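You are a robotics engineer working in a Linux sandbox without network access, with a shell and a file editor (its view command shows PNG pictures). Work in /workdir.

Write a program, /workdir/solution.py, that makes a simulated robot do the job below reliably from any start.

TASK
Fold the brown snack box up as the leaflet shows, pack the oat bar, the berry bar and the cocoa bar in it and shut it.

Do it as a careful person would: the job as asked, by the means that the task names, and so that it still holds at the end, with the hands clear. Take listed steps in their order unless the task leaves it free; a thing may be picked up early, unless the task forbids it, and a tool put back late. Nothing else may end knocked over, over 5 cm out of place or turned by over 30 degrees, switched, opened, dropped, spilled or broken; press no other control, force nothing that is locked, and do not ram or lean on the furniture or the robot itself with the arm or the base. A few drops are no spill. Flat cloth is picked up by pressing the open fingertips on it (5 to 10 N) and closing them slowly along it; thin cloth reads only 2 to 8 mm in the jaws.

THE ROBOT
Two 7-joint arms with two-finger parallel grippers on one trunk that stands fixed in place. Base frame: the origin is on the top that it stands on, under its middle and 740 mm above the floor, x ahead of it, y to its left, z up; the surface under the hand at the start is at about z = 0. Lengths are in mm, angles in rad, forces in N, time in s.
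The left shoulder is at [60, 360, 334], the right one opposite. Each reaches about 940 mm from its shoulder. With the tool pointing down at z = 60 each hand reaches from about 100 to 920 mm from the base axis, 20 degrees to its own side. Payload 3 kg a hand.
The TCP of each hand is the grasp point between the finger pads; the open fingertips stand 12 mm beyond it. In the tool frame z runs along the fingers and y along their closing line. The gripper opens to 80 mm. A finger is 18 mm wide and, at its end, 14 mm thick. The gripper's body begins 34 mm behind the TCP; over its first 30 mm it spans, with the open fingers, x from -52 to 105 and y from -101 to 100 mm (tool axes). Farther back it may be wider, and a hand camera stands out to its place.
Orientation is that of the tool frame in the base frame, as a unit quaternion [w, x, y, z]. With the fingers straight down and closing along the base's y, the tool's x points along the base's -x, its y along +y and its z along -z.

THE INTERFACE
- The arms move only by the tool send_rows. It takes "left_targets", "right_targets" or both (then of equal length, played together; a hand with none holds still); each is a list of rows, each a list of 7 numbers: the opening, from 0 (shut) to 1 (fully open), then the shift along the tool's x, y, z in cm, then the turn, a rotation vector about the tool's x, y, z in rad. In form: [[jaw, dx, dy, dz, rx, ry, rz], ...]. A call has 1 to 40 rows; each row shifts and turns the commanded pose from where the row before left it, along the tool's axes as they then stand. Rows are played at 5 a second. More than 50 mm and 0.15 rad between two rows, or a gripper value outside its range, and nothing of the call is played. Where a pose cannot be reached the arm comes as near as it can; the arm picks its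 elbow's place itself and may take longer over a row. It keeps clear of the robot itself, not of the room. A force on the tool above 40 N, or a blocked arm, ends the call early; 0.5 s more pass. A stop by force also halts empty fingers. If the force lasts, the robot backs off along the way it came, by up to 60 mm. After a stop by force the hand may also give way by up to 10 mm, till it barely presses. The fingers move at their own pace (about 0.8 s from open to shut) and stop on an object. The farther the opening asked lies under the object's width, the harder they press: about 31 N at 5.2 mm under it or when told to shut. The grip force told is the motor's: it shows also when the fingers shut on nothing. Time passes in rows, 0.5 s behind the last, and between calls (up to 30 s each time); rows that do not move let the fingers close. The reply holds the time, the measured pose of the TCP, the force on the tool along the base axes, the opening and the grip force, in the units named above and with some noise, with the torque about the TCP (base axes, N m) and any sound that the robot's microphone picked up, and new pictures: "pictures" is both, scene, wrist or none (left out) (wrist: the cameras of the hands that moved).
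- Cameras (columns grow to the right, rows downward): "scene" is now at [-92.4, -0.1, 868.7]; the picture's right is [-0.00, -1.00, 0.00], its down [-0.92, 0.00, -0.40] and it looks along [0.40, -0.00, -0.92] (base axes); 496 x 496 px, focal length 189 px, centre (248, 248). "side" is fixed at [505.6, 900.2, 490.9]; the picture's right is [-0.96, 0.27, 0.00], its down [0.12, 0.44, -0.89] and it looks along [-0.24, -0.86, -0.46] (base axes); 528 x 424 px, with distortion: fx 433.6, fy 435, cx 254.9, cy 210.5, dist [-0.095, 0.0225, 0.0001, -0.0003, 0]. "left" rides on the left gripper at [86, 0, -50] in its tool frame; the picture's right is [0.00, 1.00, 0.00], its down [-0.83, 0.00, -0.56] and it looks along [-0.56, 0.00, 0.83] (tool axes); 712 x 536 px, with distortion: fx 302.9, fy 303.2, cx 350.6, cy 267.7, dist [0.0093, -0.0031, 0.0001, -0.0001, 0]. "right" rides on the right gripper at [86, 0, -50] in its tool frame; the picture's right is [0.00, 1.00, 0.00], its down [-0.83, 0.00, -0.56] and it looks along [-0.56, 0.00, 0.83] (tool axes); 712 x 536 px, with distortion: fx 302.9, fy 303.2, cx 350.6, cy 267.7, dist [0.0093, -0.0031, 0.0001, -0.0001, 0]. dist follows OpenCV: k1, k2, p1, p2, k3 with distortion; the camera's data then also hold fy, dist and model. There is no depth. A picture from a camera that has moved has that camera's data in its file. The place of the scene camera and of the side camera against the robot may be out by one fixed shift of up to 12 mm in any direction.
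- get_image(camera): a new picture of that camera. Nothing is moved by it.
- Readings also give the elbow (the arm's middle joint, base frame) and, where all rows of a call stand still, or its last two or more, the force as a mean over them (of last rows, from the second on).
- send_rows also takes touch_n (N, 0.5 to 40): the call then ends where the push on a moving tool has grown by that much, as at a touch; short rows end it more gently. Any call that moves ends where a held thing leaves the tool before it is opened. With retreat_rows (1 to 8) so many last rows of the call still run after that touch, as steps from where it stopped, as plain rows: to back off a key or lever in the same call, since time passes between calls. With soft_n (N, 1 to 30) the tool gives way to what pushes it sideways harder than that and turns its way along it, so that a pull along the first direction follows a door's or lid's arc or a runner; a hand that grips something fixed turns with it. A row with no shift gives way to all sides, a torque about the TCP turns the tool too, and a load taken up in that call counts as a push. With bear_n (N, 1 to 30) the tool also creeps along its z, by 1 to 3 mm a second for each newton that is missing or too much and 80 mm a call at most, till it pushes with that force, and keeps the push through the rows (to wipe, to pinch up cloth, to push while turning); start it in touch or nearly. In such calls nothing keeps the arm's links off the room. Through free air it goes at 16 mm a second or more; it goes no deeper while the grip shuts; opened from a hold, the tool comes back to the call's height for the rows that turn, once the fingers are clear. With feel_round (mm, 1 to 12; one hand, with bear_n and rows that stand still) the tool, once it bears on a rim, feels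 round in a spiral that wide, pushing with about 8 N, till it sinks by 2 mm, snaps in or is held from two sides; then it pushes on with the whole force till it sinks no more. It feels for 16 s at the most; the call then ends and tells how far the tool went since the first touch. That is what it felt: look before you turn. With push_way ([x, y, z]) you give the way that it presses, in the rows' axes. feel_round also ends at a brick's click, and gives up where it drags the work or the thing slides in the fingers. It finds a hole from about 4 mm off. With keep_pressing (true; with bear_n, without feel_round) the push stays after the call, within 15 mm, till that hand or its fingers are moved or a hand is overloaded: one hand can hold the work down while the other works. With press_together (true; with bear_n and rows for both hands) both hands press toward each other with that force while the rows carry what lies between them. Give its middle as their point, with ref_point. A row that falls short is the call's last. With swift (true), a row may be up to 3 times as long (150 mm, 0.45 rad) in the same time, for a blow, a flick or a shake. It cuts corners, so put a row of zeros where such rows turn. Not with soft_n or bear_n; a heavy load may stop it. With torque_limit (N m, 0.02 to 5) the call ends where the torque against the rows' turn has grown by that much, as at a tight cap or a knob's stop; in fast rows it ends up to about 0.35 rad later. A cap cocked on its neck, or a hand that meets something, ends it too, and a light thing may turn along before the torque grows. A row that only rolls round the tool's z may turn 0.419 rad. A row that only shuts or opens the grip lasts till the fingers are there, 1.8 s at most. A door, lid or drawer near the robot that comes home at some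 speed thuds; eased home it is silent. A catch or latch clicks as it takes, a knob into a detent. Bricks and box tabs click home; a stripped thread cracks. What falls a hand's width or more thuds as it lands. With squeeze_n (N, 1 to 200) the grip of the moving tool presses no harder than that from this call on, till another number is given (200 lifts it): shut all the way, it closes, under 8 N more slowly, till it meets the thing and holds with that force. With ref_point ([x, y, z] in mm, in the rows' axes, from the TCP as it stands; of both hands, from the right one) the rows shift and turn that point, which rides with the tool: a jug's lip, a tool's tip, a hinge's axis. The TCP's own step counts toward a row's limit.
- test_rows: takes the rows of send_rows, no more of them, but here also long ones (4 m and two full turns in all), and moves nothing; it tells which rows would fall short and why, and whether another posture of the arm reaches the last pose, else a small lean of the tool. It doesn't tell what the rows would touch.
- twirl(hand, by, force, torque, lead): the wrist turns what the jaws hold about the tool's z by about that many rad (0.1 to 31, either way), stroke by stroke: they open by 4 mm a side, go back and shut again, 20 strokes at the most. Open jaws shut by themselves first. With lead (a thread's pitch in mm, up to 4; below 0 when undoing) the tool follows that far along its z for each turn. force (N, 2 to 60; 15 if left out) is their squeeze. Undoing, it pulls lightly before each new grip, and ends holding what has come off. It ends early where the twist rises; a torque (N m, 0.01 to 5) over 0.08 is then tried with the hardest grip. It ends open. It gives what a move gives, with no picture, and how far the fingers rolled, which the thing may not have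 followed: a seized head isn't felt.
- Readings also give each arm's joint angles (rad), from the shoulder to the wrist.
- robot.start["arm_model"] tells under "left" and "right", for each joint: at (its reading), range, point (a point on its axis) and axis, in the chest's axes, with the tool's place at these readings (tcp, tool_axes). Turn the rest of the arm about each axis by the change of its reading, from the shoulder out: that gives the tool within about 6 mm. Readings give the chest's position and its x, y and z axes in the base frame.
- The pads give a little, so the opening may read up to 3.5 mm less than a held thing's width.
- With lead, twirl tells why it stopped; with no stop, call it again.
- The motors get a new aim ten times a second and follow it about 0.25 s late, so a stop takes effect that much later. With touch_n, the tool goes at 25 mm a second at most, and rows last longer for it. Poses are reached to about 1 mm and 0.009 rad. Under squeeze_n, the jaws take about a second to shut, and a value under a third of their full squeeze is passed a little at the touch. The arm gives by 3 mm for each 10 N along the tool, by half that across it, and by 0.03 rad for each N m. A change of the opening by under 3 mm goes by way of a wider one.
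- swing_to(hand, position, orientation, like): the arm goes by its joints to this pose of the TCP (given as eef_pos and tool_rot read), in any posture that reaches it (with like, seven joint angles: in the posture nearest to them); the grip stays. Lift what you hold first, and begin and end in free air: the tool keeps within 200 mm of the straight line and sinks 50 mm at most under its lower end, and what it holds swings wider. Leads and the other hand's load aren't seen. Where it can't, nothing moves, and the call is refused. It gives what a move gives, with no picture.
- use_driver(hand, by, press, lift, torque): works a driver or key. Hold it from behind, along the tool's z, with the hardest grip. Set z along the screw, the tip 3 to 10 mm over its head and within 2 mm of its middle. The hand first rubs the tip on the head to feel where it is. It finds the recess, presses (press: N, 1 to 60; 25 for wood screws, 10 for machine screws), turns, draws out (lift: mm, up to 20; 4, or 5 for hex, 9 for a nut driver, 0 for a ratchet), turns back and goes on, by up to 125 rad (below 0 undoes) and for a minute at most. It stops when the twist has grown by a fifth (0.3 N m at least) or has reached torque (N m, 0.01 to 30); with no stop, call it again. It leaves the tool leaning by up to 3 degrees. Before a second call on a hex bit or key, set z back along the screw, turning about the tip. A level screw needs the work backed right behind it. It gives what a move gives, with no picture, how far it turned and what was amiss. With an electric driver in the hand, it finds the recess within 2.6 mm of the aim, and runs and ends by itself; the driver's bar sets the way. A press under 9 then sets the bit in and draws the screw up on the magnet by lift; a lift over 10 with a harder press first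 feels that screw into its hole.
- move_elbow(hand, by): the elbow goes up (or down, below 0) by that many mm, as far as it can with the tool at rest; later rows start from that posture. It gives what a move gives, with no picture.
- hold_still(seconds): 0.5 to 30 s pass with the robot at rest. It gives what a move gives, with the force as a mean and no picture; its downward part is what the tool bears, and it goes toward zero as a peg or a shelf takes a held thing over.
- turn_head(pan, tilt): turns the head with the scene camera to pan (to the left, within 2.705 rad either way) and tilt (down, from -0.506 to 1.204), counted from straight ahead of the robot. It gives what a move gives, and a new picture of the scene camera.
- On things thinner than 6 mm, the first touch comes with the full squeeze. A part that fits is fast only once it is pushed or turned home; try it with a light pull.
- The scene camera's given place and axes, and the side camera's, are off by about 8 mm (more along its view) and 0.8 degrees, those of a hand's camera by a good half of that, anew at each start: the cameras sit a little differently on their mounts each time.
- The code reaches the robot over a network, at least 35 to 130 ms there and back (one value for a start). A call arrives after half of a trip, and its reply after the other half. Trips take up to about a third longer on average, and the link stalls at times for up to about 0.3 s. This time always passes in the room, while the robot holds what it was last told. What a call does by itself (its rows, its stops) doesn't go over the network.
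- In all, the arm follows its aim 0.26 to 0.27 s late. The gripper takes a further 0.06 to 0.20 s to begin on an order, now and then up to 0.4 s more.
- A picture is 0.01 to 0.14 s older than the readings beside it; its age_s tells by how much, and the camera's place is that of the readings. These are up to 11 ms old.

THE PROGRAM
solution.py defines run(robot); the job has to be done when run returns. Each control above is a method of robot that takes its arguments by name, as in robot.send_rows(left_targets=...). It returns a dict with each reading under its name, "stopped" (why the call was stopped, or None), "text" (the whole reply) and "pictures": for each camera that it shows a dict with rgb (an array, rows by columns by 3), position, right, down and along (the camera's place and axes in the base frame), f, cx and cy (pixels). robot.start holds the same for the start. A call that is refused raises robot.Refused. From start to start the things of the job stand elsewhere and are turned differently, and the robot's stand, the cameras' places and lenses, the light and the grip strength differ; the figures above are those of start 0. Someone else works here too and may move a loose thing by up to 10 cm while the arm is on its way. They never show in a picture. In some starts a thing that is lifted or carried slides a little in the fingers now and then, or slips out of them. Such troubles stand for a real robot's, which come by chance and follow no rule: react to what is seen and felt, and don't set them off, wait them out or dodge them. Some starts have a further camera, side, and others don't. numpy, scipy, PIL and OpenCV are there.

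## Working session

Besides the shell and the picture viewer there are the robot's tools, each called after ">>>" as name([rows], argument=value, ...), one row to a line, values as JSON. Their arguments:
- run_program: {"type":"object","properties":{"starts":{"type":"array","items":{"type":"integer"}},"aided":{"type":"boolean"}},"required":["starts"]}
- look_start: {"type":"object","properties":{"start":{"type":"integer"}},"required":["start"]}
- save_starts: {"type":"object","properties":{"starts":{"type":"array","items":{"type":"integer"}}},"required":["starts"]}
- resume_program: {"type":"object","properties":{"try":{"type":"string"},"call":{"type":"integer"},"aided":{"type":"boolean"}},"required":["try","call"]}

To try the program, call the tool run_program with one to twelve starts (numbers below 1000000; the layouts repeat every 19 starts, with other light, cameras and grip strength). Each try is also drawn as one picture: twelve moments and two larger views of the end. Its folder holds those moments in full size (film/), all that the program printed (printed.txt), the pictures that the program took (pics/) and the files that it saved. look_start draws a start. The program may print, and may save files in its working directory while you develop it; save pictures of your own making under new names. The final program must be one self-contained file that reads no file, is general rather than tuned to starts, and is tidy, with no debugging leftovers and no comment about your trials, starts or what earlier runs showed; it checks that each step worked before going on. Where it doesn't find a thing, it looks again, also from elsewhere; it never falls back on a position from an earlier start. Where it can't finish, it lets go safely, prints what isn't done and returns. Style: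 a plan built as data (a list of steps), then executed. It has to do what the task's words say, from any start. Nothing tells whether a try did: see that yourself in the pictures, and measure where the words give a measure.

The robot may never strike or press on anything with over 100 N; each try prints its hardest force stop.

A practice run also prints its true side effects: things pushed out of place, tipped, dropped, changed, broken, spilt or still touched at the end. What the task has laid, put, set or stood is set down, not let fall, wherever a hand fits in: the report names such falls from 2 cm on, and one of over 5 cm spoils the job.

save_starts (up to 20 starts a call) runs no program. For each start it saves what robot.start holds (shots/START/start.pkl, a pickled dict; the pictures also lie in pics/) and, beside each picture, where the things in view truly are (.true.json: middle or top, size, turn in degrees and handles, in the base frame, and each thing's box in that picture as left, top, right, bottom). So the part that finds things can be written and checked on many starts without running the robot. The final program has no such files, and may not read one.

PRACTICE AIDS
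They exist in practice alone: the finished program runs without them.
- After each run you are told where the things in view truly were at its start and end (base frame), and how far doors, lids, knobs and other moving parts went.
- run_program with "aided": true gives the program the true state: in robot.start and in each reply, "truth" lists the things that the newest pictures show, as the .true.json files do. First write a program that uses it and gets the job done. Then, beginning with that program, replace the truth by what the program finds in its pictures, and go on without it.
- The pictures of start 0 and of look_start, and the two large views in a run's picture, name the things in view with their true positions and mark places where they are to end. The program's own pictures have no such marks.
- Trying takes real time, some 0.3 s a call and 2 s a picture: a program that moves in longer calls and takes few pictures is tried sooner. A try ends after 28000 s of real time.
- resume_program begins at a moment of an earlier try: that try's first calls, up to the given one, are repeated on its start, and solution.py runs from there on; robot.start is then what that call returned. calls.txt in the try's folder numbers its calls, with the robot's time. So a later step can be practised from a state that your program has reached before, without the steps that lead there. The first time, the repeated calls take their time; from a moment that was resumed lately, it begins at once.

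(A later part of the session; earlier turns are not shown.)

>>> run_program(starts=[92,99,100,102,103,104,105,106,107,108,109,111], aided=true)

```text
start 92: the program ran to its end; ended at 1285 s after 776 calls; force stops 1, the hardest at 40 N; side effects: none; picture: runs/112_start92/film.png
truly, at the start (base frame, mm): brown snack box middle [43.0, 179.0, 2.0], turned 160.0 degrees; oat bar middle [280.0, 367.0, 10.0], turned 89.0 degrees; brown snack box inside top [43.0, 178.0, 3.0], turned 160.0 degrees; berry bar middle [333.0, 580.0, 10.0], turned -128.0 degrees; cocoa bar middle [455.0, -292.0, 10.0], turned -162.0 degrees; battery pack middle [450.0, 420.0, 13.0], turned -168.0 degrees; charging chart middle [711.0, 100.0, 133.0], turned 90.0 degrees; leaflet middle [366.0, 21.0, 133.0], turned -87.0 degrees; brown snack box left front ear middle [187.0, 251.0, 2.0], turned to -0.0 degrees (shut 90.0, open 0.0); brown snack box inner wall middle [102.0, 337.0, 2.0], turned to 0.0 degrees (shut 90.0, open 0.0)
truly, at the end (base frame, mm): brown snack box middle [152.0, 42.0, 2.0], turned -179.0 degrees; oat bar middle [154.0, -22.0, 13.0], turned -179.0 degrees; brown snack box inside top [152.0, 40.0, 3.0], turned -179.0 degrees; berry bar middle [149.0, 15.0, 13.0], turned -179.0 degrees; cocoa bar middle [151.0, 75.0, 13.0], turned -179.0 degrees; battery pack middle [450.0, 420.0, 13.0], turned -168.0 degrees
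truly, parts that move: brown snack box left front ear turns from 90 (shut) to 0 (open) degrees: -0 at the start, -9.5 to 164.6 on the way, 89.6 at the end; brown snack box inner wall turns from 90 (shut) to 0 (open) degrees: 0 at the start, 0 to 108.3 on the way, 92.5 at the end; brown snack box left side turns from 90 (shut) to 0 (open) degrees: 0 at the start, -0.1 to 139.1 on the way, 89.2 at the end; brown snack box left back ear turns from 90 (shut) to 0 (open) degrees: 0 at the start, -9.5 to 156.3 on the way, 89.4 at the end; brown snack box left lid wing turns from 90 (shut) to 0 (open) degrees: 0 at the start, 0 to 157.8 on the way, 93.2 at the end; brown snack box back wall turns from 90 (shut) to 0 (open) degrees: -0 at the start, -0.2 to 90.5 on the way, 87.3 at the end; brown snack box front wall turns from 90 (shut) to 0 (open) degrees: -0 at the start, -0 to 90.6 on the way, 89.4 at the end; brown snack box right side turns from 90 (shut) to 0 (open) degrees: 0 at the start, 0 to 139.2 on the way, 89.3 at the end
   ! 93 3 clear_bar oat: the right arm was stopped: stopped (right hand): the held thing left the tool; the commanded pose is now the m
   ! 126 5 clear_bar cocoa: the right arm was stopped: stopped (right hand): the held thing left the tool; the commanded pose is now the m
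   ! 647 19 pack berry: the left hand was stopped: stopped in row 4 (left hand): the held thing left the tool; the commanded pose is n
end 773 1284 s; real 1589 cpu 92 (150.0,42.1,1.0) side+=87 side-=89 fe+=91 fe-=85 be+=88 be-=85 front=88 top=77 inner=84 back=86 lid=87 flap=67 wing+=90 wing-=90

start 99: the program ran to its end; ended at 1090 s after 671 calls; force stops 0; side effects: none; picture: runs/112_start99/film.png
truly, at the start (base frame, mm): brown snack box middle [197.0, -119.0, 2.0], turned 143.0 degrees; oat bar middle [551.0, 444.0, 10.0], turned 60.0 degrees; brown snack box inside top [195.0, -120.0, 3.0], turned 143.0 degrees; berry bar middle [327.0, 366.0, 10.0], turned -175.0 degrees; cocoa bar middle [438.0, -478.0, 10.0], turned 58.0 degrees; battery pack middle [500.0, 270.0, 13.0], turned -168.0 degrees; leaflet middle [500.0, -62.0, 133.0], turned -91.0 degrees; charging chart middle [761.0, -50.0, 133.0], turned 90.0 degrees; brown snack box inner wall middle [298.0, 16.0, 2.0], turned to 0.0 degrees (shut 90.0, open 0.0); brown snack box wall top middle [282.0, -5.0, 2.0], turned to -0.0 degrees (shut 90.0, open 0.0); brown snack box left front ear middle [355.0, -91.0, 2.0], turned to -0.0 degrees (shut 90.0, open 0.0); brown snack box front wall middle [266.0, -27.0, 2.0], turned to -0.0 degrees (shut 90.0, open 0.0)
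truly, at the end (base frame, mm): brown snack box middle [297.0, 45.0, 2.0], turned 180.0 degrees; oat bar middle [297.0, -20.0, 13.0], turned 0.0 degrees; brown snack box inside top [297.0, 43.0, 3.0], turned 180.0 degrees; berry bar middle [295.0, 18.0, 13.0], turned 180.0 degrees; cocoa bar middle [298.0, 80.0, 13.0], turned 180.0 degrees
truly, parts that move: brown snack box inner wall turns from 90 (shut) to 0 (open) degrees: 0 at the start, 0 to 107.5 on the way, 92.1 at the end; brown snack box wall top turns from 90 (shut) to 0 (open) degrees: -0 at the start, -0.3 to 96.8 on the way, 87 at the end; brown snack box left front ear turns from 90 (shut) to 0 (open) degrees: -0 at the start, -10.1 to 155.7 on the way, 89.6 at the end; brown snack box front wall turns from 90 (shut) to 0 (open) degrees: -0 at the start, -0.1 to 90.6 on the way, 89.4 at the end; brown snack box left back ear turns from 90 (shut) to 0 (open) degrees: 0 at the start, -10.1 to 155.4 on the way, 89.4 at the end; brown snack box left lid wing turns from 90 (shut) to 0 (open) degrees: 0 at the start, 0 to 158.4 on the way, 93.6 at the end; brown snack box left side turns from 90 (shut) to 0 (open) degrees: 0 at the start, 0 to 139.4 on the way, 89 at the end; brown snack box right front ear turns from 90 (shut) to 0 (open) degrees: -0 at the start, -10.6 to 156.1 on the way, 89.6 at the end
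   ! 520 18 pack oat: the oat bar is not in the fingers
end 671 1090 s; real 1414 cpu 77 (295.6,43.9,-0.5) side+=88 side-=89 fe+=82 fe-=82 be+=88 be-=84 front=87 top=76 inner=82 back=87 lid=87 flap=66 wing+=92 wing-=92

start 100: the program ran to its end; ended at 1376 s after 889 calls; force stops 2, the hardest at 40 N; side effects: cs pack b was pushed out of place; picture: runs/112_start100/film.png
truly, at the start (base frame, mm): brown snack box middle [106.0, -195.0, 2.0], turned -174.0 degrees; oat bar middle [311.0, -134.0, 10.0], turned -123.0 degrees; brown snack box inside top [106.0, -197.0, 3.0], turned -174.0 degrees; berry bar middle [266.0, 200.0, 10.0], turned -150.0 degrees; cocoa bar middle [534.0, -467.0, 10.0], turned 150.0 degrees; leaflet middle [484.0, -136.0, 133.0], turned -88.0 degrees; brown snack box left lid wing middle [228.0, -413.0, 2.0], turned to 0.0 degrees (shut 90.0, open 0.0); charging chart middle [761.0, -150.0, 133.0], turned 90.0 degrees; brown snack box lid flap middle [138.0, -525.0, 2.0], turned to 0.0 degrees (shut 90.0, open 0.0); brown snack box lid middle [128.0, -420.0, 2.0], turned to 0.0 degrees (shut 90.0, open 0.0); brown snack box left back ear middle [227.0, -299.0, 2.0], turned to 0.0 degrees (shut 90.0, open 0.0); battery pack middle [500.0, 170.0, 13.0], turned -168.0 degrees; brown snack box back wall middle [117.0, -310.0, 2.0], turned to -0.0 degrees (shut 90.0, open 0.0); brown snack box right lid wing middle [29.0, -432.0, 2.0], turned to 0.0 degrees (shut 90.0, open 0.0)
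truly, at the end (base frame, mm): brown snack box middle [314.0, 33.0, 2.0], turned -180.0 degrees; oat bar middle [317.0, -31.0, 13.0], turned -1.0 degrees; brown snack box inside top [314.0, 31.0, 3.0], turned -180.0 degrees; berry bar middle [320.0, 5.0, 13.0], turned 179.0 degrees; cocoa bar middle [452.0, 17.0, 10.0], turned -126.0 degrees; brown snack box left side middle [401.0, 33.0, 25.0], turned to 89.5 degrees (shut 90.0, open 0.0); brown snack box wall top middle [314.0, 121.0, 49.0], turned to 81.8 degrees (shut 90.0, open 0.0); brown snack box left front ear middle [372.0, 121.0, 25.0], turned to 89.6 degrees (shut 90.0, open 0.0); brown snack box left back ear middle [374.0, -58.0, 25.0], turned to 84.8 degrees (shut 90.0, open 0.0); brown snack box inner wall middle [314.0, 117.0, 26.0], turned to 97.2 degrees (shut 90.0, open 0.0); brown snack box front wall middle [314.0, 124.0, 25.0], turned to 89.4 degrees (shut 90.0, open 0.0); brown snack box left lid wing middle [395.0, -163.0, 93.0], turned to 94.1 degrees (shut 90.0, open 0.0); brown snack box back wall middle [314.0, -78.0, 15.0], turned to 34.8 degrees (shut 90.0, open 0.0); brown snack box right front ear middle [256.0, 121.0, 25.0], turned to 89.6 degrees (shut 90.0, open 0.0); brown snack box right side middle [227.0, 33.0, 25.0], turned to 89.1 degrees (shut 90.0, open 0.0); brown snack box right back ear middle [254.0, -58.0, 25.0], turned to 84.2 degrees (shut 90.0, open 0.0)
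truly, parts that move: brown snack box left lid wing turns from 90 (shut) to 0 (open) degrees: 0 at the start, 0 to 158 on the way, 94.1 at the end; brown snack box lid flap turns from 90 (shut) to 0 (open) degrees: 0 at the start, 0 to 107.1 on the way, 58.5 at the end; brown snack box lid turns from 90 (shut) to 0 (open) degrees: 0 at the start, -3.3 to 3.2 on the way, -1.4 at the end; brown snack box left back ear turns from 90 (shut) to 0 (open) degrees: 0 at the start, -11.3 to 157.1 on the way, 84.8 at the end; brown snack box back wall turns from 90 (shut) to 0 (open) degrees: -0 at the start, -0.8 to 89.1 on the way, 34.8 at the end; brown snack box right lid wing turns from 90 (shut) to 0 (open) degrees: 0 at the start, 0 to 155.5 on the way, 92.8 at the end; brown snack box left side turns from 90 (shut) to 0 (open) degrees: 0 at the start, 0 to 139.9 on the way, 89.5 at the end; brown snack box left front ear turns from 90 (shut) to 0 (open) degrees: -0 at the start, -11.3 to 155.3 on the way, 89.6 at the end
   ! 667 20 pack cocoa: the right hand was stopped: stopped in row 2 (right hand): the force on the tool passed its limit at 40 N (the
   ! 690 20 pack cocoa: the right hand was stopped: stopped in row 7 (right hand): the force on the tool passed its limit at 40 N (the
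   ! 730 20 pack cocoa: the cocoa bar is not where it was
   ! 743 20 pack cocoa: the cocoa bar does not lie in its place in the box
   ! 784 20 pack cocoa: the cocoa bar is nowhere to be seen
   ! 803 20 pack cocoa: the cocoa bar does not lie in its place in the box
   ! 844 20 pack cocoa: the cocoa bar is nowhere to be seen
   ! 885 20 pack cocoa: the cocoa bar is nowhere to be seen
FAILED 20 pack the cocoa bar the cocoa bar is nowhere to be seen
end 888 1376 s; real 1781 cpu 122 (314.1,33.0,0.1) side+=88 side-=89 fe+=83 fe-=83 be+=91 be-=84 front=88 top=74 inner=82 back=33 flap=59 wing+=94 wing-=91

start 102: the program ran to its end; ended at 1172 s after 711 calls; force stops 0; side effects: none; picture: runs/112_start102/film.png
truly, at the start (base frame, mm): brown snack box middle [89.0, -167.0, 2.0], turned 177.0 degrees; oat bar middle [234.0, 219.0, 10.0], turned -88.0 degrees; brown snack box inside top [89.0, -169.0, 3.0], turned 177.0 degrees; berry bar middle [334.0, 353.0, 10.0], turned 170.0 degrees; cocoa bar middle [393.0, -564.0, 10.0], turned -126.0 degrees; battery pack middle [500.0, 170.0, 13.0], turned -168.0 degrees; leaflet middle [405.0, -145.0, 133.0], turned -94.0 degrees; charging chart middle [761.0, -150.0, 133.0], turned 90.0 degrees; brown snack box left lid wing middle [177.0, -400.0, 2.0], turned to 0.0 degrees (shut 90.0, open 0.0)
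truly, at the end (base frame, mm): brown snack box middle [189.0, 43.0, 2.0], turned -180.0 degrees; oat bar middle [190.0, -23.0, 13.0], turned 180.0 degrees; brown snack box inside top [189.0, 41.0, 3.0], turned -180.0 degrees; berry bar middle [189.0, 16.0, 13.0], turned 180.0 degrees; leaflet middle [409.0, -146.0, 133.0], turned -95.0 degrees
truly, parts that move: brown snack box left lid wing turns from 90 (shut) to 0 (open) degrees: 0 at the start, 0 to 159.8 on the way, 94.4 at the end; brown snack box left back ear turns from 90 (shut) to 0 (open) degrees: 0 at the start, -3.6 to 154.8 on the way, 89.4 at the end; brown snack box left side turns from 90 (shut) to 0 (open) degrees: 0 at the start, 0 to 136.3 on the way, 89.5 at the end; brown snack box lid turns from 90 (shut) to 0 (open) degrees: 0 at the start, -1.8 to 92.2 on the way, 92.2 at the end; brown snack box left front ear turns from 90 (shut) to 0 (open) degrees: -0 at the start, -3.7 to 155.4 on the way, 89.6 at the end; brown snack box front wall turns from 90 (shut) to 0 (open) degrees: -0 at the start, -0 to 90.6 on the way, 89.4 at the end; brown snack box wall top turns from 90 (shut) to 0 (open) degrees: -0 at the start, -0.3 to 97.8 on the way, 86.4 at the end; brown snack box inner wall turns from 90 (shut) to 0 (open) degrees: 0 at the start, 0 to 107.4 on the way, 92.7 at the end
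   ! 586 19 pack berry: the berry bar is not in the fingers
end 711 1171 s; real 1486 cpu 79 (188.5,40.4,0.1) side+=88 side-=89 fe+=81 fe-=81 be+=84 be-=84 front=86 top=74 inner=82 back=88 lid=86 flap=65 wing+=93 wing-=90

start 103: the program ran to its end; ended at 1156 s after 688 calls; force stops 2, the hardest at 40 N; side effects: none; picture: runs/112_start103/film.png
truly, at the start (base frame, mm): brown snack box middle [180.0, -28.0, 2.0], turned -177.0 degrees; oat bar middle [522.0, 417.0, 10.0], turned -24.0 degrees; brown snack box inside top [180.0, -30.0, 3.0], turned -177.0 degrees; berry bar middle [302.0, 453.0, 10.0], turned 119.0 degrees; cocoa bar middle [377.0, -563.0, 10.0], turned -75.0 degrees; battery pack middle [500.0, 270.0, 13.0], turned -168.0 degrees; leaflet middle [415.0, -79.0, 133.0], turned -89.0 degrees; charging chart middle [761.0, -50.0, 133.0], turned 90.0 degrees; brown snack box left back ear middle [297.0, -136.0, 2.0], turned to 0.0 degrees (shut 90.0, open 0.0); brown snack box left side middle [290.0, -22.0, 2.0], turned to 0.0 degrees (shut 90.0, open 0.0)
truly, at the end (base frame, mm): brown snack box middle [211.0, 46.0, 2.0], turned 180.0 degrees; oat bar middle [208.0, -18.0, 13.0], turned 0.0 degrees; brown snack box inside top [211.0, 44.0, 3.0], turned 180.0 degrees; berry bar middle [209.0, 20.0, 13.0], turned -180.0 degrees; cocoa bar middle [211.0, 82.0, 13.0], turned 0.0 degrees; leaflet middle [417.0, -79.0, 133.0], turned -89.0 degrees
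truly, parts that move: brown snack box left back ear turns from 90 (shut) to 0 (open) degrees: 0 at the start, -14.4 to 157.3 on the way, 89.4 at the end; brown snack box left side turns from 90 (shut) to 0 (open) degrees: 0 at the start, 0 to 141.4 on the way, 89.5 at the end; brown snack box lid flap turns from 90 (shut) to 0 (open) degrees: 0 at the start, 0 to 109.2 on the way, 87 at the end; brown snack box left lid wing turns from 90 (shut) to 0 (open) degrees: 0 at the start, 0 to 159.3 on the way, 93.9 at the end; brown snack box lid turns from 90 (shut) to 0 (open) degrees: 0 at the start, -1.8 to 92.5 on the way, 92.5 at the end; brown snack box left front ear turns from 90 (shut) to 0 (open) degrees: -0 at the start, -14.4 to 170.8 on the way, 89.6 at the end; brown snack box back wall turns from 90 (shut) to 0 (open) degrees: -0 at the start, -0.1 to 90.5 on the way, 87.3 at the end; brown snack box front wall turns from 90 (shut) to 0 (open) degrees: -0 at the start, -0.1 to 90.6 on the way, 89.4 at the end
   ! 149 8 fold_ear front ear-: the left hand was stopped: stopped in row 17 (right hand): the force on the tool passed its limit at 40 N (the
   ! 365 14 raise_back: the box is not where it was
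   ! 564 19 pack berry: the berry bar is hard to reach
end 688 1155 s; real 1440 cpu 80 (210.3,44.0,-0.1) side+=88 side-=88 fe+=93 fe-=81 be+=84 be-=84 front=86 top=76 inner=82 back=88 lid=86 flap=68 wing+=93 wing-=90

start 104: the program ran to its end; ended at 1153 s after 710 calls; force stops 1, the hardest at 40 N; side effects: none; picture: runs/112_start104/film.png
truly, at the start (base frame, mm): brown snack box middle [210.0, -82.0, 2.0], turned -180.0 degrees; oat bar middle [459.0, 350.0, 10.0], turned -89.0 degrees; brown snack box inside top [210.0, -84.0, 3.0], turned -180.0 degrees; berry bar middle [221.0, 282.0, 10.0], turned 43.0 degrees; cocoa bar middle [351.0, -557.0, 10.0], turned -51.0 degrees; leaflet middle [450.0, -187.0, 133.0], turned -89.0 degrees; brown snack box left back ear middle [320.0, -196.0, 2.0], turned to 0.0 degrees (shut 90.0, open 0.0); brown snack box left lid wing middle [311.0, -310.0, 2.0], turned to 0.0 degrees (shut 90.0, open 0.0); battery pack middle [500.0, 170.0, 13.0], turned -168.0 degrees; brown snack box left side middle [320.0, -82.0, 2.0], turned to 0.0 degrees (shut 90.0, open 0.0); brown snack box lid middle [210.0, -307.0, 2.0], turned to 0.0 degrees (shut 90.0, open 0.0); brown snack box back wall middle [210.0, -197.0, 2.0], turned to -0.0 degrees (shut 90.0, open 0.0); charging chart middle [761.0, -150.0, 133.0], turned 90.0 degrees; brown snack box lid flap middle [211.0, -413.0, 2.0], turned to 0.0 degrees (shut 90.0, open 0.0); battery pack middle [960.0, 160.0, 28.0], turned 90.0 degrees; battery pack middle [960.0, 50.0, 28.0], turned 90.0 degrees
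truly, at the end (base frame, mm): brown snack box middle [244.0, 42.0, 2.0], turned -180.0 degrees; oat bar middle [245.0, -22.0, 13.0], turned 180.0 degrees; brown snack box inside top [244.0, 41.0, 3.0], turned -180.0 degrees; cocoa bar middle [246.0, 79.0, 13.0], turned 0.0 degrees; leaflet middle [451.0, -187.0, 133.0], turned -89.0 degrees
truly, parts that move: brown snack box left back ear turns from 90 (shut) to 0 (open) degrees: 0 at the start, -12.5 to 155.8 on the way, 89.4 at the end; brown snack box left lid wing turns from 90 (shut) to 0 (open) degrees: 0 at the start, 0 to 157.7 on the way, 93.2 at the end; brown snack box left side turns from 90 (shut) to 0 (open) degrees: 0 at the start, 0 to 140.5 on the way, 89.7 at the end; brown snack box lid turns from 90 (shut) to 0 (open) degrees: 0 at the start, -1.9 to 93.1 on the way, 93.1 at the end; brown snack box back wall turns from 90 (shut) to 0 (open) degrees: -0 at the start, -0.2 to 90.5 on the way, 87.3 at the end; brown snack box lid flap turns from 90 (shut) to 0 (open) degrees: 0 at the start, 0 to 107.5 on the way, 86.5 at the end; brown snack box left front ear turns from 90 (shut) to 0 (open) degrees: -0 at the start, -12.5 to 156.3 on the way, 89.6 at the end; brown snack box right lid wing turns from 90 (shut) to 0 (open) degrees: 0 at the start, 0 to 153.9 on the way, 90.9 at the end
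   ! 65 4 clear_bar berry: the berry bar is still in the way
   ! 183 8 fold_ear front ear-: the left hand was stopped: stopped in row 18 (right hand): the force on the tool passed its limit at 40 N (the
   ! 586 19 pack berry: the berry bar is not in the fingers
end 710 1153 s; real 1501 cpu 83 (242.9,42.1,0.3) side+=88 side-=89 fe+=87 fe-=82 be+=84 be-=86 front=87 top=74 inner=82 back=87 lid=87 flap=65 wing+=93 wing-=90

start 105: the program ran to its end; ended at 1143 s after 705 calls; force stops 0; side effects: none; picture: runs/112_start105/film.png
truly, at the start (base frame, mm): brown snack box middle [217.0, 30.0, 2.0], turned -166.0 degrees; oat bar middle [255.0, 363.0, 10.0], turned 72.0 degrees; brown snack box inside top [218.0, 28.0, 3.0], turned -166.0 degrees; berry bar middle [217.0, 560.0, 10.0], turned 34.0 degrees; cocoa bar middle [477.0, -320.0, 10.0], turned -60.0 degrees; leaflet middle [462.0, 45.0, 133.0], turned -83.0 degrees; battery pack middle [500.0, 370.0, 13.0], turned -168.0 degrees; charging chart middle [761.0, 50.0, 133.0], turned 90.0 degrees; brown snack box left back ear middle [351.0, -55.0, 2.0], turned to 0.0 degrees (shut 90.0, open 0.0); brown snack box left side middle [324.0, 56.0, 2.0], turned to 0.0 degrees (shut 90.0, open 0.0); brown snack box left lid wing middle [369.0, -168.0, 2.0], turned to 0.0 degrees (shut 90.0, open 0.0); brown snack box left front ear middle [296.0, 170.0, 2.0], turned to -0.0 degrees (shut 90.0, open 0.0)
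truly, at the end (base frame, mm): brown snack box middle [236.0, 40.0, 2.0], turned -180.0 degrees; oat bar middle [236.0, -23.0, 13.0], turned 1.0 degrees; brown snack box inside top [236.0, 38.0, 3.0], turned -180.0 degrees; berry bar middle [236.0, 15.0, 13.0], turned 0.0 degrees
truly, parts that move: brown snack box left back ear turns from 90 (shut) to 0 (open) degrees: 0 at the start, -11.4 to 155 on the way, 89.4 at the end; brown snack box left side turns from 90 (shut) to 0 (open) degrees: 0 at the start, 0 to 140 on the way, 89.1 at the end; brown snack box left lid wing turns from 90 (shut) to 0 (open) degrees: 0 at the start, 0 to 159.5 on the way, 94.1 at the end; brown snack box left front ear turns from 90 (shut) to 0 (open) degrees: -0 at the start, -11.4 to 156.5 on the way, 89.6 at the end; brown snack box lid flap turns from 90 (shut) to 0 (open) degrees: 0 at the start, 0 to 109 on the way, 87.3 at the end; brown snack box lid turns from 90 (shut) to 0 (open) degrees: 0 at the start, -1.9 to 92.2 on the way, 92.2 at the end; brown snack box right lid wing turns from 90 (shut) to 0 (open) degrees: 0 at the start, 0 to 153.1 on the way, 90.6 at the end; brown snack box back wall turns from 90 (shut) to 0 (open) degrees: -0 at the start, -0.4 to 90.5 on the way, 87.3 at the end
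   ! 64 3 clear_bar oat: the oat bar is still in the way
   ! 87 5 clear_bar cocoa: the right hand was stopped: stopped in row 3 (right hand): the held thing left the tool; the commanded pose is
   ! 582 19 pack berry: the berry bar is hard to reach
end 705 1143 s; real 1468 cpu 88 (233.9,40.5,0.4) side+=87 side-=89 fe+=88 fe-=88 be+=85 be-=85 front=87 top=75 inner=82 back=86 lid=87 flap=68 wing+=92 wing-=90

start 106: the program ran to its end; ended at 1112 s after 687 calls; force stops 0; side effects: none; picture: runs/112_start106/film.png
truly, at the start (base frame, mm): brown snack box middle [141.0, 140.0, 2.0], turned 174.0 degrees; oat bar middle [505.0, 546.0, 10.0], turned 57.0 degrees; brown snack box inside top [141.0, 139.0, 3.0], turned 174.0 degrees; berry bar middle [324.0, 508.0, 10.0], turned -12.0 degrees; cocoa bar middle [488.0, -316.0, 10.0], turned -10.0 degrees; leaflet middle [478.0, 29.0, 133.0], turned -81.0 degrees; battery pack middle [500.0, 370.0, 13.0], turned -168.0 degrees; charging chart middle [761.0, 50.0, 133.0], turned 90.0 degrees; brown snack box left front ear middle [263.0, 245.0, 2.0], turned to -0.0 degrees (shut 90.0, open 0.0); brown snack box inner wall middle [159.0, 308.0, 2.0], turned to 0.0 degrees (shut 90.0, open 0.0); brown snack box wall top middle [157.0, 282.0, 2.0], turned to -0.0 degrees (shut 90.0, open 0.0); brown snack box left side middle [251.0, 128.0, 2.0], turned to 0.0 degrees (shut 90.0, open 0.0); brown snack box left back ear middle [238.0, 14.0, 2.0], turned to 0.0 degrees (shut 90.0, open 0.0); brown snack box front wall middle [154.0, 255.0, 2.0], turned to -0.0 degrees (shut 90.0, open 0.0)
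truly, at the end (base frame, mm): brown snack box middle [246.0, 39.0, 2.0], turned 179.0 degrees; oat bar middle [249.0, -26.0, 13.0], turned -1.0 degrees; brown snack box inside top [246.0, 37.0, 3.0], turned 179.0 degrees; berry bar middle [245.0, 15.0, 13.0], turned 180.0 degrees; cocoa bar middle [247.0, 73.0, 13.0], turned -1.0 degrees
truly, parts that move: brown snack box left front ear turns from 90 (shut) to 0 (open) degrees: -0 at the start, -11 to 157.3 on the way, 89.6 at the end; brown snack box inner wall turns from 90 (shut) to 0 (open) degrees: 0 at the start, 0 to 107.4 on the way, 93.4 at the end; brown snack box wall top turns from 90 (shut) to 0 (open) degrees: -0 at the start, -0.3 to 95.3 on the way, 85.7 at the end; brown snack box left side turns from 90 (shut) to 0 (open) degrees: 0 at the start, 0 to 139.8 on the way, 89.1 at the end; brown snack box left back ear turns from 90 (shut) to 0 (open) degrees: 0 at the start, -11 to 154.2 on the way, 89.4 at the end; brown snack box front wall turns from 90 (shut) to 0 (open) degrees: -0 at the start, -0.1 to 90.6 on the way, 89.4 at the end; brown snack box left lid wing turns from 90 (shut) to 0 (open) degrees: 0 at the start, 0 to 157.4 on the way, 92.9 at the end; brown snack box lid turns from 90 (shut) to 0 (open) degrees: 0 at the start, -1.8 to 92.2 on the way, 92.2 at the end
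   ! 563 19 pack berry: the berry bar is hard to reach
end 687 1112 s; real 1437 cpu 78 (245.3,37.3,-0.5) side+=88 side-=89 fe+=82 fe-=82 be+=82 be-=84 front=87 top=75 inner=82 back=87 lid=87 flap=65 wing+=90 wing-=90

start 107: the program ran to its end; ended at 1069 s after 655 calls; force stops 0; side effects: none; picture: runs/112_start107/film.png
truly, at the start (base frame, mm): brown snack box middle [181.0, -109.0, 2.0], turned 155.0 degrees; oat bar middle [337.0, 218.0, 10.0], turned -174.0 degrees; brown snack box inside top [181.0, -110.0, 3.0], turned 155.0 degrees; berry bar middle [489.0, 379.0, 10.0], turned 145.0 degrees; cocoa bar middle [534.0, -484.0, 10.0], turned 95.0 degrees; leaflet middle [493.0, -141.0, 133.0], turned -95.0 degrees; charging chart middle [761.0, -100.0, 133.0], turned 90.0 degrees; battery pack middle [500.0, 220.0, 13.0], turned -168.0 degrees; battery pack middle [960.0, -410.0, 28.0], turned 90.0 degrees
truly, at the end (base frame, mm): brown snack box middle [277.0, 41.0, 2.0], turned -180.0 degrees; oat bar middle [277.0, -24.0, 13.0], turned -180.0 degrees; brown snack box inside top [277.0, 39.0, 3.0], turned -180.0 degrees; berry bar middle [276.0, 13.0, 13.0], turned -180.0 degrees; cocoa bar middle [274.0, 78.0, 13.0], turned -179.0 degrees; leaflet middle [495.0, -141.0, 133.0], turned -94.0 degrees
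truly, parts that move: brown snack box left lid wing turns from 90 (shut) to 0 (open) degrees: 0 at the start, 0 to 160 on the way, 94.5 at the end; brown snack box left back ear turns from 90 (shut) to 0 (open) degrees: 0 at the start, -10.3 to 155.1 on the way, 89.4 at the end; brown snack box left side turns from 90 (shut) to 0 (open) degrees: 0 at the start, 0 to 139.4 on the way, 89.5 at the end; brown snack box lid turns from 90 (shut) to 0 (open) degrees: 0 at the start, -1.9 to 93.4 on the way, 93.4 at the end; brown snack box back wall turns from 90 (shut) to 0 (open) degrees: -0 at the start, -0.2 to 90.5 on the way, 87.4 at the end; brown snack box left front ear turns from 90 (shut) to 0 (open) degrees: -0 at the start, -10.3 to 165.3 on the way, 89.6 at the end; brown snack box front wall turns from 90 (shut) to 0 (open) degrees: -0 at the start, -0.1 to 90.6 on the way, 89.4 at the end; brown snack box wall top turns from 90 (shut) to 0 (open) degrees: -0 at the start, -0.2 to 97.8 on the way, 85.9 at the end
end 654 1068 s; real 1352 cpu 75 (275.5,40.5,0.3) side+=88 side-=89 fe+=90 fe-=86 be+=85 be-=85 front=87 top=77 inner=82 back=87 lid=87 flap=65 wing+=93 wing-=90

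start 108: the program ran to its end; ended at 1146 s after 711 calls; force stops 1, the hardest at 40 N; side effects: cs chart was pushed out of place; picture: runs/112_start108/film.png
truly, at the start (base frame, mm): brown snack box middle [48.0, -175.0, 2.0], turned 160.0 degrees; oat bar middle [362.0, 394.0, 10.0], turned 178.0 degrees; brown snack box inside top [47.0, -176.0, 3.0], turned 160.0 degrees; berry bar middle [344.0, 257.0, 10.0], turned 106.0 degrees; cocoa bar middle [466.0, -472.0, 10.0], turned -109.0 degrees; charging chart middle [711.0, -100.0, 133.0], turned 90.0 degrees; leaflet middle [383.0, -141.0, 133.0], turned -97.0 degrees; battery pack middle [910.0, 100.0, 28.0], turned 90.0 degrees; battery pack middle [910.0, 210.0, 28.0], turned 90.0 degrees; battery pack middle [450.0, 220.0, 13.0], turned -168.0 degrees
truly, at the end (base frame, mm): brown snack box middle [156.0, 40.0, 2.0], turned -180.0 degrees; oat bar middle [159.0, -25.0, 13.0], turned 180.0 degrees; brown snack box inside top [156.0, 38.0, 3.0], turned -180.0 degrees; berry bar middle [157.0, 14.0, 13.0], turned 0.0 degrees; leaflet middle [384.0, -140.0, 133.0], turned -97.0 degrees
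truly, parts that move: brown snack box left back ear turns from 90 (shut) to 0 (open) degrees: 0 at the start, -11.7 to 157.3 on the way, 89.4 at the end; brown snack box left side turns from 90 (shut) to 0 (open) degrees: 0 at the start, 0 to 140.1 on the way, 89.3 at the end; brown snack box left front ear turns from 90 (shut) to 0 (open) degrees: -0 at the start, -11.7 to 160.3 on the way, 89.6 at the end; brown snack box inner wall turns from 90 (shut) to 0 (open) degrees: 0 at the start, 0 to 107 on the way, 93.6 at the end; brown snack box wall top turns from 90 (shut) to 0 (open) degrees: -0 at the start, -0.3 to 97.7 on the way, 85.5 at the end; brown snack box front wall turns from 90 (shut) to 0 (open) degrees: -0 at the start, -0.1 to 90.6 on the way, 89.4 at the end; brown snack box back wall turns from 90 (shut) to 0 (open) degrees: -0 at the start, -0.2 to 90.5 on the way, 87.3 at the end; brown snack box right side turns from 90 (shut) to 0 (open) degrees: 0 at the start, 0 to 139.2 on the way, 89.4 at the end
   ! 522 18 pack oat: the right arm was stopped: stopped (right hand): the force on the tool passed its limit at 40 N (the readings 
   ! 549 18 pack oat: the oat bar is hard to reach
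   ! 563 18 pack oat: the oat bar is not in the fingers
end 710 1145 s; real 1509 cpu 90 (156.4,40.3,0.0) side+=88 side-=88 fe+=87 fe-=83 be+=87 be-=84 front=88 top=75 inner=84 back=85 lid=88 flap=66 wing+=92 wing-=90

start 109: the program ran to its end; ended at 1460 s after 903 calls; force stops 0; side effects: none; picture: runs/112_start109/film.png
truly, at the start (base frame, mm): brown snack box middle [56.0, 173.0, 2.0], turned 179.0 degrees; oat bar middle [236.0, 418.0, 10.0], turned 35.0 degrees; brown snack box inside top [56.0, 171.0, 3.0], turned 179.0 degrees; berry bar middle [380.0, 563.0, 10.0], turned -178.0 degrees; cocoa bar middle [337.0, -258.0, 10.0], turned -166.0 degrees; leaflet middle [434.0, 100.0, 133.0], turned -92.0 degrees; charging chart middle [711.0, 100.0, 133.0], turned 90.0 degrees; battery pack middle [450.0, 420.0, 13.0], turned -168.0 degrees
truly, at the end (base frame, mm): brown snack box middle [224.0, 41.0, 2.0], turned -180.0 degrees; oat bar middle [229.0, -24.0, 13.0], turned 0.0 degrees; berry bar middle [226.0, 14.0, 13.0], turned -180.0 degrees; battery pack middle [450.0, 420.0, 13.0], turned -168.0 degrees
truly, parts that move: brown snack box left back ear turns from 90 (shut) to 0 (open) degrees: 0 at the start, -11.9 to 154.3 on the way, 89.4 at the end; brown snack box left side turns from 90 (shut) to 0 (open) degrees: 0 at the start, 0 to 140.2 on the way, 89.3 at the end; brown snack box left lid wing turns from 90 (shut) to 0 (open) degrees: 0 at the start, -0.1 to 160.5 on the way, 94.7 at the end; brown snack box left front ear turns from 90 (shut) to 0 (open) degrees: -0 at the start, -12 to 160.3 on the way, 89.6 at the end; brown snack box back wall turns from 90 (shut) to 0 (open) degrees: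 -0 at the start, -0.1 to 90.5 on the way, 87.3 at the end; brown snack box lid turns from 90 (shut) to 0 (open) degrees: 0 at the start, -1.9 to 92.5 on the way, 92.5 at the end; brown snack box lid flap turns from 90 (shut) to 0 (open) degrees: 0 at the start, 0 to 108.5 on the way, 87.1 at the end; brown snack box right lid wing turns from 90 (shut) to 0 (open) degrees: 0 at the start, 0 to 155.2 on the way, 91.8 at the end
   ! 373 12 raise_front: the edge slips off the finger
   ! 420 12 raise_front: the edge slips off the finger
   ! 467 12 raise_front: the edge slips off the finger
   ! 516 12 raise_front: the edge slips off the finger
end 903 1460 s; real 1845 cpu 90 (222.7,41.4,0.3) side+=88 side-=89 fe+=82 fe-=82 be+=84 be-=86 front=87 top=74 inner=82 back=87 lid=87 flap=66 wing+=94 wing-=91

start 111: the program ran to its end; ended at 1325 s after 826 calls; force stops 0; side effects: none; picture: runs/112_start111/film.png
truly, at the start (base frame, mm): brown snack box middle [43.0, 179.0, 2.0], turned 160.0 degrees; oat bar middle [280.0, 367.0, 10.0], turned 89.0 degrees; brown snack box inside top [43.0, 178.0, 3.0], turned 160.0 degrees; berry bar middle [332.0, 580.0, 10.0], turned -128.0 degrees; cocoa bar middle [455.0, -291.0, 10.0], turned -162.0 degrees; battery pack middle [450.0, 420.0, 13.0], turned -168.0 degrees; charging chart middle [711.0, 100.0, 133.0], turned 90.0 degrees; leaflet middle [366.0, 21.0, 133.0], turned -87.0 degrees; brown snack box left front ear middle [187.0, 251.0, 2.0], turned to -0.0 degrees (shut 90.0, open 0.0); brown snack box inner wall middle [102.0, 337.0, 2.0], turned to 0.0 degrees (shut 90.0, open 0.0); brown snack box wall top middle [93.0, 313.0, 2.0], turned to -0.0 degrees (shut 90.0, open 0.0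); brown snack box front wall middle [83.0, 288.0, 2.0], turned to -0.0 degrees (shut 90.0, open 0.0)
truly, at the end (base frame, mm): brown snack box middle [151.0, 44.0, 2.0], turned 180.0 degrees; oat bar middle [151.0, -21.0, 13.0], turned 180.0 degrees; brown snack box inside top [151.0, 42.0, 3.0], turned 180.0 degrees; berry bar middle [151.0, 15.0, 13.0], turned 180.0 degrees; cocoa bar middle [153.0, 80.0, 13.0], turned 180.0 degrees; battery pack middle [450.0, 420.0, 13.0], turned -168.0 degrees
truly, parts that move: brown snack box left front ear turns from 90 (shut) to 0 (open) degrees: -0 at the start, -9.3 to 166.4 on the way, 89.6 at the end; brown snack box inner wall turns from 90 (shut) to 0 (open) degrees: 0 at the start, 0 to 110.7 on the way, 93.7 at the end; brown snack box wall top turns from 90 (shut) to 0 (open) degrees: -0 at the start, -0.3 to 96.4 on the way, 85.4 at the end; brown snack box front wall turns from 90 (shut) to 0 (open) degrees: -0 at the start, -0.1 to 90.6 on the way, 89.4 at the end; brown snack box left side turns from 90 (shut) to 0 (open) degrees: 0 at the start, -0.1 to 139 on the way, 89.3 at the end; brown snack box left back ear turns from 90 (shut) to 0 (open) degrees: 0 at the start, -9.3 to 155.8 on the way, 89.4 at the end; brown snack box left lid wing turns from 90 (shut) to 0 (open) degrees: 0 at the start, 0 to 158.8 on the way, 93.9 at the end; brown snack box back wall turns from 90 (shut) to 0 (open) degrees: -0 at the start, -0.1 to 90.5 on the way, 87.3 at the end
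   ! 91 3 clear_bar oat: the right hand was stopped: stopped in row 3 (right hand): the held thing left the tool; the commanded pose is
   ! 154 3 clear_bar oat: the oat bar is still in the way
   ! 184 5 clear_bar cocoa: the right arm was stopped: stopped (right hand): the held thing left the tool; the commanded pose is now the m
   ! 467 13 roll_over: the right hand was stopped: stopped in row 1 (left hand): the held thing left the tool; the commanded pose is 
end 824 1324 s; real 1668 cpu 93 (150.0,41.9,-0.5) side+=88 side-=89 fe+=89 fe-=82 be+=87 be-=84 front=87 top=78 inner=86 back=87 lid=87 flap=65 wing+=93 wing-=91
```

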